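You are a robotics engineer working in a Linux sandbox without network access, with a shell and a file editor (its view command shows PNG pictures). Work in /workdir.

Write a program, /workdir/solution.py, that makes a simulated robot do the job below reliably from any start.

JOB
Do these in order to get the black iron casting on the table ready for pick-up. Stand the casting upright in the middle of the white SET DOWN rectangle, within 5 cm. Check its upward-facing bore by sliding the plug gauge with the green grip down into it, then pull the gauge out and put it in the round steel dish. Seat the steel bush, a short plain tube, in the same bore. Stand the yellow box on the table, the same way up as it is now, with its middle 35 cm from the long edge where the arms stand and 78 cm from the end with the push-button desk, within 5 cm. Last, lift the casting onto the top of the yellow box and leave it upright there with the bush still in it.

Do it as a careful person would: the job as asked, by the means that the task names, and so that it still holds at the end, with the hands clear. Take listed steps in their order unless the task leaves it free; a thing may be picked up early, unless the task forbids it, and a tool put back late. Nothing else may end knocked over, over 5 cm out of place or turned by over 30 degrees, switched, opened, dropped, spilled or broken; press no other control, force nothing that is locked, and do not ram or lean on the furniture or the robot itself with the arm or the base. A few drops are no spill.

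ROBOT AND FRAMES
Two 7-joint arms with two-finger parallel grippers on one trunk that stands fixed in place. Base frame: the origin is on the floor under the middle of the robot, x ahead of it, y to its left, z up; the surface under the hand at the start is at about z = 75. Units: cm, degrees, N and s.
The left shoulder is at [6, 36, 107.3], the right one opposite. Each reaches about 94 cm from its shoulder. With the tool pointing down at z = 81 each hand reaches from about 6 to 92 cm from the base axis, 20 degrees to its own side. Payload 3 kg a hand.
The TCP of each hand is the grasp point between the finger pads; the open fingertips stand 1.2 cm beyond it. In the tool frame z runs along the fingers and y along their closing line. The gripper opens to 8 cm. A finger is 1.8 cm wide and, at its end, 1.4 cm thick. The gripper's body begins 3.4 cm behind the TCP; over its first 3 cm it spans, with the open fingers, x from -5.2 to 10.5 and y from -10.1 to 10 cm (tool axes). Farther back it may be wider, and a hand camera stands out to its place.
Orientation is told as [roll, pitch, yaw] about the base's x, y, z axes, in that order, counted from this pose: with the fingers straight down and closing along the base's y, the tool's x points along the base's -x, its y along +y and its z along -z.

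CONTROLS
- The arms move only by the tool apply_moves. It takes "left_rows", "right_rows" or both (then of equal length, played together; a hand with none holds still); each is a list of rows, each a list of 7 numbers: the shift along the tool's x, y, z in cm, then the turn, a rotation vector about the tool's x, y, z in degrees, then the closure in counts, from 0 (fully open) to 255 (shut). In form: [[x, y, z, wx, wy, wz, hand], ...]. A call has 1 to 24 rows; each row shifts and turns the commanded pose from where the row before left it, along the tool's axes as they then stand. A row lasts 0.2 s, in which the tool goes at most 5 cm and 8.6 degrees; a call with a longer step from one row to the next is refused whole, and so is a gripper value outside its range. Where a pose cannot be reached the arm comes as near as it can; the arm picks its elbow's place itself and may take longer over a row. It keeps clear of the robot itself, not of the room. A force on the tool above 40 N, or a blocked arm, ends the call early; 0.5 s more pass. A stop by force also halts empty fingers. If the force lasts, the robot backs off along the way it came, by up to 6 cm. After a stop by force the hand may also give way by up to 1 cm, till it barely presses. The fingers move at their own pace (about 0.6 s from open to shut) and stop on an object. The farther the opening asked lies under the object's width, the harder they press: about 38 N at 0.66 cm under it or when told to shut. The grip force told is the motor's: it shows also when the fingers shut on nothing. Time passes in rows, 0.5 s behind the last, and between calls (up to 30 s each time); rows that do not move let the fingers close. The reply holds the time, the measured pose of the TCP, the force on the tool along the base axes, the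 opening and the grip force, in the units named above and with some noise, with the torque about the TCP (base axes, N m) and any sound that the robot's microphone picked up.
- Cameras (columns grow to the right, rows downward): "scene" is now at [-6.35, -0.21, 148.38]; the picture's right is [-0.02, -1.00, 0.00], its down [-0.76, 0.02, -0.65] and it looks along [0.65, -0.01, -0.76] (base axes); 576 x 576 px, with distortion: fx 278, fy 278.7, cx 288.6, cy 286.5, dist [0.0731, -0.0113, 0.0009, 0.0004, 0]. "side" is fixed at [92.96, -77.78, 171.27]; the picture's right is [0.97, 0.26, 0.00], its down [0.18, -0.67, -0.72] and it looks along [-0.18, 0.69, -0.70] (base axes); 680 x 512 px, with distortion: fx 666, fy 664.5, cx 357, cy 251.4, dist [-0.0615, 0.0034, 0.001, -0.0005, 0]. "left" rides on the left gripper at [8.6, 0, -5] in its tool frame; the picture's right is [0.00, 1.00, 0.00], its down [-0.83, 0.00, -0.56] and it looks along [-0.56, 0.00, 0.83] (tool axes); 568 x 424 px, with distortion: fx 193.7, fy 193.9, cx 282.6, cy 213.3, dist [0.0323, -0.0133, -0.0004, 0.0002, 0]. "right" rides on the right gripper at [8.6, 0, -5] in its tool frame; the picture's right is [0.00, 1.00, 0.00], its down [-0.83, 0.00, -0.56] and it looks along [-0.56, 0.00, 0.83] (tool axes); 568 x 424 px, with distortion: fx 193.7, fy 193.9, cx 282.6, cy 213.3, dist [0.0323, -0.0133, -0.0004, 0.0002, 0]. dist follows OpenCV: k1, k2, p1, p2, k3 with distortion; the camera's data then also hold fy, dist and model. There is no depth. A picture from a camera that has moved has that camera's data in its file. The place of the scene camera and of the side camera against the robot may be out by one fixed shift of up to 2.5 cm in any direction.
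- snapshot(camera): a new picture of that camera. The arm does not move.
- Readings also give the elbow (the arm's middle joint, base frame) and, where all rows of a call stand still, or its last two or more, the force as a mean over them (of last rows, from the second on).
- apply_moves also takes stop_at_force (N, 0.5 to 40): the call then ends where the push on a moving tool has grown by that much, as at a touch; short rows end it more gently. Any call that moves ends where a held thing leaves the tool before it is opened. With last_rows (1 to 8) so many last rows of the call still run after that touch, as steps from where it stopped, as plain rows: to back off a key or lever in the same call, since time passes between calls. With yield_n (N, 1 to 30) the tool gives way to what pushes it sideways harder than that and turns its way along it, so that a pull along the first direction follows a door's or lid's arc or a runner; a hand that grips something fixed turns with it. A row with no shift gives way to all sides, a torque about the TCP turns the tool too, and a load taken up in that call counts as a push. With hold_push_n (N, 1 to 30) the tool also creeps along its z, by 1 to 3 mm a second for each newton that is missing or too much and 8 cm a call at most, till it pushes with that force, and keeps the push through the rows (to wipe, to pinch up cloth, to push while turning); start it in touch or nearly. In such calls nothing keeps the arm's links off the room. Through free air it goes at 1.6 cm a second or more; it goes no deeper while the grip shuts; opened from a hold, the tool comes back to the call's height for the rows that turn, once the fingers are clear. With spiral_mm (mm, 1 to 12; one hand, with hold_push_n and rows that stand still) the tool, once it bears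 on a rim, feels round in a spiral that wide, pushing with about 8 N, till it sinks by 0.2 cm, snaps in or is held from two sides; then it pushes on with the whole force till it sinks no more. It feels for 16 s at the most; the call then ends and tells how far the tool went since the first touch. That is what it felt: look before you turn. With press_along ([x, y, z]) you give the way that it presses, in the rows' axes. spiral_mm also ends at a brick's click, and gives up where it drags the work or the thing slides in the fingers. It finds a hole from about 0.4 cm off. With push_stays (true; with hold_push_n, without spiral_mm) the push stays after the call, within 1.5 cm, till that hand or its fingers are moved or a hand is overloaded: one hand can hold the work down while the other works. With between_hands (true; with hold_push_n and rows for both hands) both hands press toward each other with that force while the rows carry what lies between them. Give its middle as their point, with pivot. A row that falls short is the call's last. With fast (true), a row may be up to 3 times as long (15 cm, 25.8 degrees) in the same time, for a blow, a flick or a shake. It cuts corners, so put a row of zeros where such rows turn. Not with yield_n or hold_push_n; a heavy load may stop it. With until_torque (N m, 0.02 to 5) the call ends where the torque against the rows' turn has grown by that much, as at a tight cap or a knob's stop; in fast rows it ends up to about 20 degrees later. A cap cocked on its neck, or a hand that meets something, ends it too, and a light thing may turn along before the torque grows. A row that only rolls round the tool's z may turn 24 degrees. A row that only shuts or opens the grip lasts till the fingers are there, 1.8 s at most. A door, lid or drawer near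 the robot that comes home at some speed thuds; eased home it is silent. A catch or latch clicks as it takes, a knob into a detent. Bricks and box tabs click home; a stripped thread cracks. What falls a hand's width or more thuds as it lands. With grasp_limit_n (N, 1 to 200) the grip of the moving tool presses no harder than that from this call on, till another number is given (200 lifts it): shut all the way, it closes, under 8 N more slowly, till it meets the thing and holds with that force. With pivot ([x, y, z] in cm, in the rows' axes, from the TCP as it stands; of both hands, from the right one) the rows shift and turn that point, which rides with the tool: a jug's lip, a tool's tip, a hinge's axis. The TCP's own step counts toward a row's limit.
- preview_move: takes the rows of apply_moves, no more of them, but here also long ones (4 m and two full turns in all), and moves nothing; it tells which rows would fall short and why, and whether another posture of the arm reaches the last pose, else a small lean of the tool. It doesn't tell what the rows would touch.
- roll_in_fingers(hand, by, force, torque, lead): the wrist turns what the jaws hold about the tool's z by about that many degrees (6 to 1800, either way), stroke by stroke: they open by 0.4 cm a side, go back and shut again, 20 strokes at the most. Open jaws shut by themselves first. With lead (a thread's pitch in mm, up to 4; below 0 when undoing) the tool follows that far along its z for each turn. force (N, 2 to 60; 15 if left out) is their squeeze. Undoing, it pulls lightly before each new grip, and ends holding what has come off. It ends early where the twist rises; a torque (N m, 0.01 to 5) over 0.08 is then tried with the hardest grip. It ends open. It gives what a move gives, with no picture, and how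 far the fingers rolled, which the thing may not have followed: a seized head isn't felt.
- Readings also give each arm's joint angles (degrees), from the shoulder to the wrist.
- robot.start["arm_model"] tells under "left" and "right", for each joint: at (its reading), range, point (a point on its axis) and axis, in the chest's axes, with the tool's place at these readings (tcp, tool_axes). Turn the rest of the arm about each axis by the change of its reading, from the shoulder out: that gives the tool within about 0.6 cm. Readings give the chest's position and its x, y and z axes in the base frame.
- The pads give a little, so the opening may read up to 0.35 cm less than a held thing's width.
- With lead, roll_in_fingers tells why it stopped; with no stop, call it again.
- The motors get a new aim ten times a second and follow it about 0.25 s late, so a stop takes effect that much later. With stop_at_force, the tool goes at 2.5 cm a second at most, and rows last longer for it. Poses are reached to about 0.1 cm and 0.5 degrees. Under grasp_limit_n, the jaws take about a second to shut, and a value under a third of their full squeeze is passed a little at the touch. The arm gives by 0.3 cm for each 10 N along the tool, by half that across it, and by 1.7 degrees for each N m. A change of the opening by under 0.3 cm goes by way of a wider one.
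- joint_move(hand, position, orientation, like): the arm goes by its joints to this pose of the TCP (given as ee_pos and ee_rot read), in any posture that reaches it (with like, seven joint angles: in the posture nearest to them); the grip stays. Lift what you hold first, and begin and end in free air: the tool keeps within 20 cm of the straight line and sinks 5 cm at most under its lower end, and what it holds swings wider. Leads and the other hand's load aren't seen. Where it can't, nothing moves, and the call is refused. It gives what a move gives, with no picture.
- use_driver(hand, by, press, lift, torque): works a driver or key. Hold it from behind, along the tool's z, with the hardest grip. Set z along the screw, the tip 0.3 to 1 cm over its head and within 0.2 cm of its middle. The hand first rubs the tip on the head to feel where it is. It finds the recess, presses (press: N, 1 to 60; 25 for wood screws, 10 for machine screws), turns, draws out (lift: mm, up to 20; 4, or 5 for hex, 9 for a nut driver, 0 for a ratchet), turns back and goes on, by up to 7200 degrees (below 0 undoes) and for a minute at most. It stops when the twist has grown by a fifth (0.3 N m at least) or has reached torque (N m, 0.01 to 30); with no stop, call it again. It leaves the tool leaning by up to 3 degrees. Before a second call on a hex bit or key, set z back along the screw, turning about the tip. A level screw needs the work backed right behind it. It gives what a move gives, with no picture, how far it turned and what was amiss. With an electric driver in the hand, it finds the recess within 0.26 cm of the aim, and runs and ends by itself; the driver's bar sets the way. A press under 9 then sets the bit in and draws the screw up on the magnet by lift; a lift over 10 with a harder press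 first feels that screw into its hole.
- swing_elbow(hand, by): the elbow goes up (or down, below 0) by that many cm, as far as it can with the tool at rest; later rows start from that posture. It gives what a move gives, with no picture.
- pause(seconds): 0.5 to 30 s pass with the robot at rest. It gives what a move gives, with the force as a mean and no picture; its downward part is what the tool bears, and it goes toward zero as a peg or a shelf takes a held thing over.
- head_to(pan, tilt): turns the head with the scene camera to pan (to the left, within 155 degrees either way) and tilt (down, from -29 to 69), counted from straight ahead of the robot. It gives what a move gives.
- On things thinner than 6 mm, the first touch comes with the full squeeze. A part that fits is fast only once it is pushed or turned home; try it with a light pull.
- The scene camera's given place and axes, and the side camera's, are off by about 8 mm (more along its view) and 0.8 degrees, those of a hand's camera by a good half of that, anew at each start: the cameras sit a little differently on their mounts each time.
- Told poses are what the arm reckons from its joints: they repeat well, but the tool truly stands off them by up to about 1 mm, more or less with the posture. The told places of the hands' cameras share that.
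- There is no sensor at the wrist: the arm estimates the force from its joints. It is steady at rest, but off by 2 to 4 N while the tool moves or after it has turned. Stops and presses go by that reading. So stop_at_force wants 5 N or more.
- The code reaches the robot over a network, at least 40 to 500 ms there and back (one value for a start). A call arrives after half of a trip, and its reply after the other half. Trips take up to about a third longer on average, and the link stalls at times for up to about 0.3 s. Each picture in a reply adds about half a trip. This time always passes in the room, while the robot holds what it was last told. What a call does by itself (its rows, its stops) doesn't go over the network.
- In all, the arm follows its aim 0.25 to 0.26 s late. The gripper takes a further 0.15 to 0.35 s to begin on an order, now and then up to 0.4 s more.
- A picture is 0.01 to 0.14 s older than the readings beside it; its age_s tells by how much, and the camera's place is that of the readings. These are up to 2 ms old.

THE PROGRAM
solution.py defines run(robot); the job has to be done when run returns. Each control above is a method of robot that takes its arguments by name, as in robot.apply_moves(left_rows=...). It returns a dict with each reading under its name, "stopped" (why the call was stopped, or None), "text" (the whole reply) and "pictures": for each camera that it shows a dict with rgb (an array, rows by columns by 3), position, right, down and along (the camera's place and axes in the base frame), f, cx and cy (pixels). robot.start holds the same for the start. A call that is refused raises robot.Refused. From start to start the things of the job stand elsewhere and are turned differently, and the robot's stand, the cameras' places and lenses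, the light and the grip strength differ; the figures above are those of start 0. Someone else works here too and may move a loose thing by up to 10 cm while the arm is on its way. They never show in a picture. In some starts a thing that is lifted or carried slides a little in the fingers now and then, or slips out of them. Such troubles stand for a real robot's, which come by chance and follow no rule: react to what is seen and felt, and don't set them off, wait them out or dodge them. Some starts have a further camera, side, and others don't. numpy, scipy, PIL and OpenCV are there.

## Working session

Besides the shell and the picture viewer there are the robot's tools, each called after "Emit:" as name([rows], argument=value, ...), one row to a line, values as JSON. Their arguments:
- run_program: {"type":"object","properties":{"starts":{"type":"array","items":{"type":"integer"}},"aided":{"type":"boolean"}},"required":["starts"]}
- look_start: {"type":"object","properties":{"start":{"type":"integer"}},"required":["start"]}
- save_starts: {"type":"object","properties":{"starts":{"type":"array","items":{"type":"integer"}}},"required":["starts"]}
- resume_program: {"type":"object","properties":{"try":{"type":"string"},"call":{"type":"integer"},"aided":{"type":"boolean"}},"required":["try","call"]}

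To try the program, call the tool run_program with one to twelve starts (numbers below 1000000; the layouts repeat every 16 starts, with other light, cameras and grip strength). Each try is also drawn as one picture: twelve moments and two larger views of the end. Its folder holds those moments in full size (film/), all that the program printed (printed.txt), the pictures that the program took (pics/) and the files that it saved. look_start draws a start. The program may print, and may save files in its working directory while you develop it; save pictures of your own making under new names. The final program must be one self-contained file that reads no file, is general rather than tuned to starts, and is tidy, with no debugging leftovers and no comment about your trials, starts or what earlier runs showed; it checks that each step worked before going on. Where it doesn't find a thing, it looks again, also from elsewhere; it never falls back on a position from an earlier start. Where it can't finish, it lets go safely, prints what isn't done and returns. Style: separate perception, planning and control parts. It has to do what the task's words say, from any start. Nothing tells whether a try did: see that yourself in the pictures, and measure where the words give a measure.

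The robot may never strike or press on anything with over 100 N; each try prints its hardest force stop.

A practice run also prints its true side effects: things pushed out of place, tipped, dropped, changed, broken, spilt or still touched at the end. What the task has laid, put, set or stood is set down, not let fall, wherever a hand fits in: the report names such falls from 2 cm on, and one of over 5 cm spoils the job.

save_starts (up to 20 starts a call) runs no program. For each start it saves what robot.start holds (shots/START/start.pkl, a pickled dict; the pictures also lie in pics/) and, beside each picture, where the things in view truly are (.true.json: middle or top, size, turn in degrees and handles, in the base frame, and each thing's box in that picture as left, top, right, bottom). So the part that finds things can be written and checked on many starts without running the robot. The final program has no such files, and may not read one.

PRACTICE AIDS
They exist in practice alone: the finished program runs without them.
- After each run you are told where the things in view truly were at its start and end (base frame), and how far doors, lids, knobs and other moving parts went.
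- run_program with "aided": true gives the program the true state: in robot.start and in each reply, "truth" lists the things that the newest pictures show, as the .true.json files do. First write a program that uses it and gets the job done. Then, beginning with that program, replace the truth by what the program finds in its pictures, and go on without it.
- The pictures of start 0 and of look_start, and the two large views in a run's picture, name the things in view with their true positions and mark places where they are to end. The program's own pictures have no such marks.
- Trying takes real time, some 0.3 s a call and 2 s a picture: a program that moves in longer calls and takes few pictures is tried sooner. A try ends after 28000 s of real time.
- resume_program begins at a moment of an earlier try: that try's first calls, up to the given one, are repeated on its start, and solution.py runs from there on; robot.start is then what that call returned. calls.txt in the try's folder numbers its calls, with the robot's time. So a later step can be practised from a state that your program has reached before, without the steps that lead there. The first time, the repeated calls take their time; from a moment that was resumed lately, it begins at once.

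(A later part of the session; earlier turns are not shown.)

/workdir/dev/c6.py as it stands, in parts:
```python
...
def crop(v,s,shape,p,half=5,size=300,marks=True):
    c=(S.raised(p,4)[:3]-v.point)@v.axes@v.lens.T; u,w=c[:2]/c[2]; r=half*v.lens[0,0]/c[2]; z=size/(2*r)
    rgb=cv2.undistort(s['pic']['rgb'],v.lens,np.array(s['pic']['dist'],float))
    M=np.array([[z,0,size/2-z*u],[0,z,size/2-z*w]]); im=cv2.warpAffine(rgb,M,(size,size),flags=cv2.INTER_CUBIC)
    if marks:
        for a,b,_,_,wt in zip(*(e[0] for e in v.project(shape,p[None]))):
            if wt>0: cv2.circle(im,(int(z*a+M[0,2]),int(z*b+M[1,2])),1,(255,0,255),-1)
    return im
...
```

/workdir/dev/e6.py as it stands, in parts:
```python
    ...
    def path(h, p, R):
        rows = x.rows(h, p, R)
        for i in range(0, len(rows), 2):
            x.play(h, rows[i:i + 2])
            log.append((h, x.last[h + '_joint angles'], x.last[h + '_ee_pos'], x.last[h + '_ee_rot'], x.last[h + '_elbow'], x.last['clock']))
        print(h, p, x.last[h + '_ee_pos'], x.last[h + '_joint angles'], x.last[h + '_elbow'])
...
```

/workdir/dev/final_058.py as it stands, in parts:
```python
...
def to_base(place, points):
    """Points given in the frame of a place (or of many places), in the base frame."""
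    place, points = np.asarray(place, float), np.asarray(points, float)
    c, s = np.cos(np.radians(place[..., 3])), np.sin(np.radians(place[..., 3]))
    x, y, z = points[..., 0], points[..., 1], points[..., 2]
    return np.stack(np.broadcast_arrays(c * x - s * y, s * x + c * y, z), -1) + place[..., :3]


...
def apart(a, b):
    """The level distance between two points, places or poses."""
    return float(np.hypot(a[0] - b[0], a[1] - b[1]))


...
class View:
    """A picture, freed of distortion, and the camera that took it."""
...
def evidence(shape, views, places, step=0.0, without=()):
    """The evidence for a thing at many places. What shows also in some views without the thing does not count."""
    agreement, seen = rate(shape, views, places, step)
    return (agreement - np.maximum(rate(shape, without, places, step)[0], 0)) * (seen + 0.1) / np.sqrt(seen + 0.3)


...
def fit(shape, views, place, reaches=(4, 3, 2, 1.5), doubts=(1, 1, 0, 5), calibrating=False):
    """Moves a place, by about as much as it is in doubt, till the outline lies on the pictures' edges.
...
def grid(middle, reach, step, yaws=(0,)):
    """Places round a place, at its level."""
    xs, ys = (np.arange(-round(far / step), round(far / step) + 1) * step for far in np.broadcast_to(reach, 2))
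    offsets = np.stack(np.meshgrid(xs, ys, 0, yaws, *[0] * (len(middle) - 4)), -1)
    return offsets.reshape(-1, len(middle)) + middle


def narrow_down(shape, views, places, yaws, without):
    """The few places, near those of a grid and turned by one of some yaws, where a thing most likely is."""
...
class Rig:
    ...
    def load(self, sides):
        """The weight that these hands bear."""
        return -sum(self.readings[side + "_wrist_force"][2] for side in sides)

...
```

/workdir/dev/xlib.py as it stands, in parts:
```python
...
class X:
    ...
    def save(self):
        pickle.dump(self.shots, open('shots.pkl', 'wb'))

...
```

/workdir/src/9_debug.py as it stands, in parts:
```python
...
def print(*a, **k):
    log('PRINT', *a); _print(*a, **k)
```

```bash
cd /workdir; md5sum solution.py dev/final_058.py runs/058_start147/solution.py; cat runs/058_start142/pics/001_scene.json | head -c 700; echo; ls runs/058_start142/film; python - <<'EOF'
import os
for s in (141,142,143):
    d=f'runs/058_start{s}/'
    calls=[l.split() for l in open(d+'calls.txt')]
    print(s, len(calls))
    if s==142: print(' '.join(f'{c[0]}:{c[1]}' + ('' if c[3]=='apply_moves' else c[3][:4]) for c in calls if c[3]!='preview_move'))
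EOF
python - <<'EOF'
from PIL import Image, ImageDraw
import glob,re,os
tiles=[]
for s in range(136,148):
    fs=sorted(glob.glob(f'/workdir/runs/058_start{s}/film/*.png'))
    for k in (6,8):
        im=Image.open(fs[k]).convert('RGB'); w,h=im.size
        im=im.crop((int(w*.22),int(h*.3),int(w*.78),int(h*.68))).resize((320,217),Image.LANCZOS)
        ImageDraw.Draw(im).text((3,3),f'{s} {os.path.basename(fs[k])}',fill=(0,255,0)); tiles.append(im)
M=Image.new('RGB',(320*4,217*6))
for i,t in enumerate(tiles): M.paste(t,(320*(i%4),217*(i//4)))
M.save('/workdir/v/mid058.png')
EOF
```

```text
9773eeed5ae4bc8ff057b1562a52ae10  solution.py
9773eeed5ae4bc8ff057b1562a52ae10  dev/final_058.py
9773eeed5ae4bc8ff057b1562a52ae10  runs/058_start147/solution.py
{"position": [-5.67, 1.93, 149.61], "right": [0.1772, -0.9842, 0.0], "down": [-0.6686, -0.1204, -0.7338], "along": [0.7222, 0.1301, -0.6794], "f": 284.5, "cx": 288.6, "cy": 286.5, "fy": 285.2, "dist": [0.0731, -0.0113, 0.0009, 0.0004, 0], "model": "radial", "age_s": 0.117}
00_0s.png
01_22s.png
02_44s.png
03_85s.png
04_110s.png
05_131s.png
06_171s.png
07_202s.png
08_256s.png
09_321s.png
10_382s.png
11_466s.png
141 309
142 244
1:0.3snap 3:3.3 4:4.4join 6:7.6 7:9.4join 9:13.9 10:14.2snap 12:17.7 13:18.0snap 15:21.9 16:22.3snap 18:25.8 19:26.2snap 21:30.9 22:32.6join 24:36.2 25:36.6snap 27:39.6 28:40.0snap 30:43.7 31:44.1snap 33:47.6 34:48.0snap 36:56.0 37:56.3snap 39:60.5 40:60.9snap 42:77.1 43:78.4join 44:84.8join 45:87.2join 47:89.9 48:91.8 49:92.1snap 50:92.7snap 51:94.0 52:96.6 53:97.0snap 54:97.5snap 55:98.8 56:101.9 57:106.1 58:107.2 59:109.6 60:111.9 61:116.8 62:117.8 63:119.6 64:120.8 65:122.0 66:123.3 67:124.5 68:127.6 69:130.6 71:135.0 72:136.3join 74:139.1 75:141.6join 77:144.6 78:144.9snap 80:149.0 81:149.4snap 83:153.7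 84:155.1join 86:164.0 87:167.0 88:167.4snap 89:169.1 90:169.5snap 91:170.8 92:173.2 93:175.5 94:177.1 96:181.7 97:182.0snap 98:183.3 99:184.3 100:185.5 101:191.2 102:193.1 103:195.1 105:200.8 106:201.1snap 107:202.4 108:203.4 109:208.0 110:210.2 111:212.7 113:215.4 114:215.7snap 116:219.0 117:219.3snap 119:223.4 120:224.9join 122:229.1 123:232.7 124:233.1snap 125:234.8 126:235.2snap 127:236.4 128:239.0 129:241.2 130:242.9 132:248.0 133:248.4snap 134:249.7 135:251.0 136:255.7 137:257.9 138:259.4 139:261.7 140:266.3 141:268.2 142:270.2 144:275.3 145:277.1join 147:280.1 148:280.4snap 150:284.4 151:284.7snap 153:289.1 154:290.9join 156:294.0 157:297.0 158:297.4snap 159:298.9 160:301.9 161:304.1 162:309.8 163:312.6 164:314.8 165:316.9 167:321.1 168:322.9join 170:325.7 171:326.0snap 173:330.0 174:330.4snap 176:335.0 177:336.3join 178:340.7join 179:343.4join 181:346.0 182:348.0 183:348.4snap 184:348.9snap 185:350.3 186:353.0 187:353.4snap 188:354.0snap 189:355.3 190:358.3 191:362.7 192:363.8 193:366.2 194:369.2 195:372.8 196:378.4 197:379.4 198:382.0 199:383.2 200:384.5 201:388.4 202:391.5 204:394.9 205:396.3join 207:399.3 208:401.0join 210:405.5 211:405.8snap 213:409.2 214:409.5snap 216:413.5 217:413.8snap 219:417.4 220:417.8snap 222:422.6 223:424.3join 225:428.1 226:428.5snap 228:431.5 229:431.9snap 231:435.4 232:435.8snap 234:439.4 235:439.7snap 237:447.6 238:447.9snap 240:452.7 241:453.0snap 243:464.1 244:465.9join
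143 357
```

View /workdir/v/mid058.png

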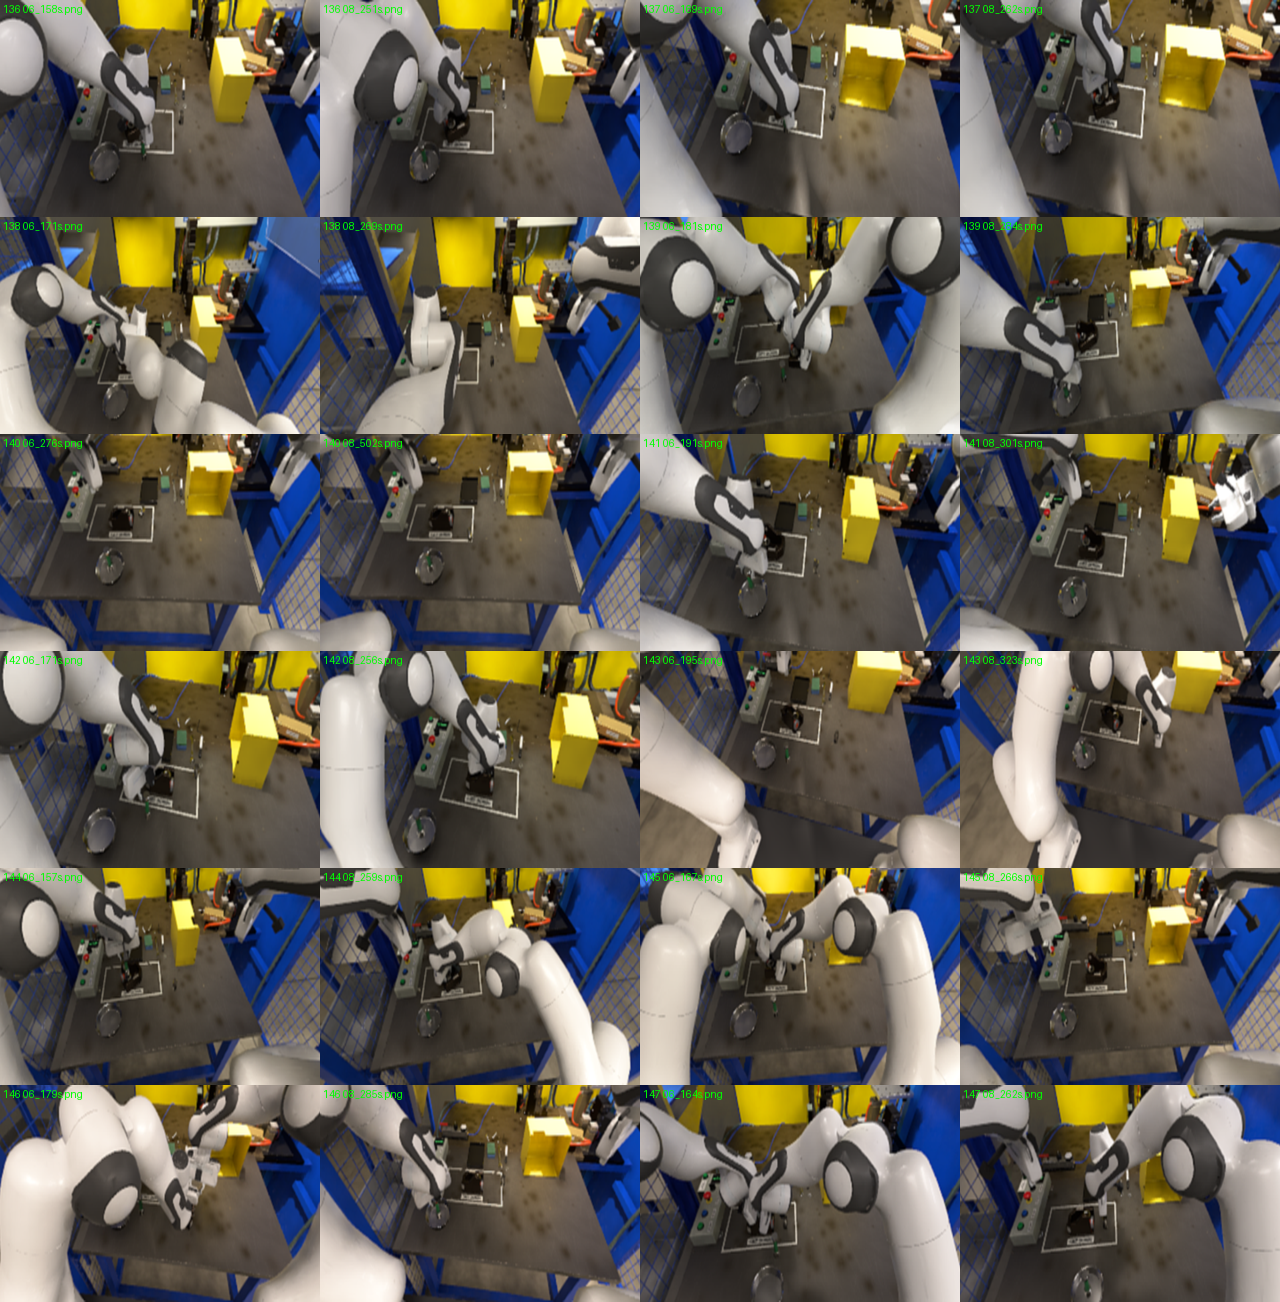

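```bash
cd /workdir; cat > dev/mid.py <<'EOF'
import importlib.util, json, glob, os, sys, numpy as np
from PIL import Image
sp=importlib.util.spec_from_file_location('S','/workdir/dev/final_058.py'); S=importlib.util.module_from_spec(sp); sys.modules['S']=S; sp.loader.exec_module(S)
AREA={136:(66,17),137:(56,22),138:(61,22),139:(61,17),140:(71,27),141:(61,27),142:(61,17),143:(61,22),144:(66,12),145:(66,12),146:(66,12),147:(61,17)}
for s,a in AREA.items():
    got=[]
    for f in sorted(glob.glob(f'/workdir/runs/058_start{s}/pics/*.png')):
        cam=f[:-4].split('_')[-1]
        if cam not in S.SIDES: continue
        p=json.load(open(f[:-3]+'json')); pos=np.array(p['position']); al=np.array(p['along'])
        d=np.array([*a,80.])-pos
        if np.linalg.norm(d)>32 or d@al/np.linalg.norm(d)<0.9: continue
        p['rgb']=np.array(Image.open(f).convert('RGB')); v=[S.View(cam,p,np.zeros(6))]
        c=S.narrow_down('casting',v,S.grid(np.array([*a,75,0.]),11,0.4),np.arange(0,360,6),())
        c=np.array([S.fit('casting',v,x) for x in c]); e=S.evidence('casting',v,c)
        if e.max()>0.4: got.append((os.path.basename(f)[:3],round(S.apart(S.to_base(c[e.argmax()],S.CASTING_MIDDLE),a),1)))
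        if len(got)==3: break
    print(s,got,flush=True)
EOF
python dev/mid.py; for s in 141 143; do echo $s; awk '$4!="preview_move"{printf "%s:%s%s ", $1, $2, ($4=="apply_moves"?"":substr($4,1,4))}' runs/058_start$s/calls.txt | tr ' ' '\n' | awk -F: -v s=$s '(s==141 && $2+0>290 && $2+0<335) || (s==143 && $2+0>425 && $2+0<490)' | tr '\n' ' '; echo; done
cat > solution.py <<'EOF'
def run(robot):
    print(robot.start['stopped']); print('\n'.join(l for l in robot.start['text'].split('\n') if any(k in l for k in ('clock', 'ee_pos', 'wrist_force', 'width'))))
EOF
```

```text
136 [('096', 1.0), ('100', 0.6), ('120', 0.6)]
137 [('098', 0.8), ('101', 0.9), ('110', 0.8)]
138 [('133', 0.4), ('137', 0.2), ('157', 0.5)]
139 [('164', 0.5), ('167', 0.4), ('187', 0.5)]
140 [('096', 0.2), ('100', 0.5), ('121', 0.4)]
141 [('097', 0.7), ('100', 0.6), ('120', 0.7)]
142 [('096', 1.1), ('100', 0.3), ('119', 1.5)]
143 [('094', 0.2), ('098', 0.2), ('177', 0.2)]
144 [('093', 1.0), ('097', 0.7), ('117', 0.7)]
145 [('133', 0.6), ('136', 0.5), ('156', 0.5)]
146 [('151', 0.6), ('155', 0.3), ('174', 0.6)]
147 [('132', 0.1), ('135', 0.2), ('155', 0.1)]
141
162:293.1 163:294.0join 165:296.5 166:301.4 167:301.7snap 168:303.0 169:304.4 170:306.2 171:308.1 173:313.3 174:314.3join 176:318.5 177:318.8snap 179:321.9 180:322.2snap 182:326.1 183:326.3snap 185:329.7 186:329.9snap 188:334.4 
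143
232:427.5 233:429.4 234:429.6snap 235:430.0snap 236:431.2 237:433.7 238:433.9snap 239:434.4snap 240:435.5 241:438.4 242:443.1 243:444.1 244:446.4 245:449.4 246:451.0 247:452.2 248:453.3 249:454.5 250:455.6 251:456.7 252:459.7 253:462.6 255:466.6 256:468.1join 258:470.4 259:473.1join 261:477.3 262:477.5snap 264:480.6 265:480.9snap 267:484.6 268:484.8snap 270:488.2 271:488.4snap 
```

Emit:
resume_program(try="058_start142", call=63)

```text
start 142: the program ran to its end; ended at 120 s after 0 calls; force stops 1, the hardest at 40 N; side effects: casting is still touched; picture: runs/059_start142/film.png
truly, at the start (base frame, cm): iron casting middle [39.1, -4.5, 79.9], turned 96.0 degrees; fixture table set-down area top [61.0, 17.0, 75.0], turned 180.0 degrees; plug gauge middle [46.4, 21.3, 80.2], turned -131.0 degrees; bore top [39.9, -8.0, 76.2], turned 96.0 degrees; steel parts dish middle [35.2, 41.1, 77.1], turned -135.0 degrees; steel bush middle [68.7, -2.3, 77.6], turned -22.0 degrees; yellow box middle [81.7, -30.1, 85.8], turned -91.0 degrees; fixture table top [83.0, 3.0, 75.0], turned 180.0 degrees
truly, at the end (base frame, cm): iron casting middle [61.2, 17.3, 80.3], turned 90.0 degrees; fixture table set-down area top [61.0, 17.0, 75.0], turned 180.0 degrees; plug gauge middle [46.4, 21.3, 80.2], turned -131.0 degrees; bore top [61.7, 13.9, 76.4], turned 90.0 degrees; steel parts dish middle [35.2, 41.1, 77.1], turned -135.0 degrees; steel bush middle [68.7, -2.3, 77.6], turned -22.0 degrees; yellow box middle [81.7, -30.1, 85.8], turned -91.0 degrees; fixture table top [83.0, 3.0, 75.0], turned 180.0 degrees; bush tray middle [82.5, 20.0, 76.1], turned 180.0 degrees; sponge middle [86.5, 8.0, 76.6]; spanner middle [83.5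, 0.7, 75.4], turned -177.0 degrees; washer middle [75.0, -5.0, 75.1], turned 180.0 degrees; blue reset button middle [63.5, 48.7, 81.8], slid to -0.0 (shut 0.0, open 0.4); red emergency stop middle [70.5, 48.7, 83.6], slid to 0.0 (shut 0.0, open 0.8); marker pen middle [85.5, -4.5, 75.9], turned 176.0 degrees; outer green start button middle [57.5, 48.7, 81.8], slid to -0.0 (shut 0.0, open 0.4)
truly, parts that move: outer green start button slides from 0 (shut) to 4 (open) mm: -0 at the start, -0 to -0 on the way, -0 at the end; blue reset button slides from 0 (shut) to 4 (open) mm: -0 at the start, -0 to -0 on the way, -0 at the end; red emergency stop slides from 0 (shut) to 8 (open) mm: 0 at the start, 0 to 0 on the way, 0 at the end
stopped in row 5 (right hand): the force on the tool passed its limit at 40 N (the readings are from after the stop); the commanded pose is now the measured one
clock: 119.6
left_ee_pos: [65.09, 18.46, 80.11]
left_wrist_force: [-1.5, -1.2, -20.6]
left_gripper_width: 1.89
right_ee_pos: [56.89, 15.14, 84.97]
right_wrist_force: [-0.9, 1.8, 0.0]
right_gripper_width: 1.59
```

```bash
cd /workdir; cp dev/final_058.py solution.py; md5sum solution.py
```

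```text
9773eeed5ae4bc8ff057b1562a52ae10  solution.py
```

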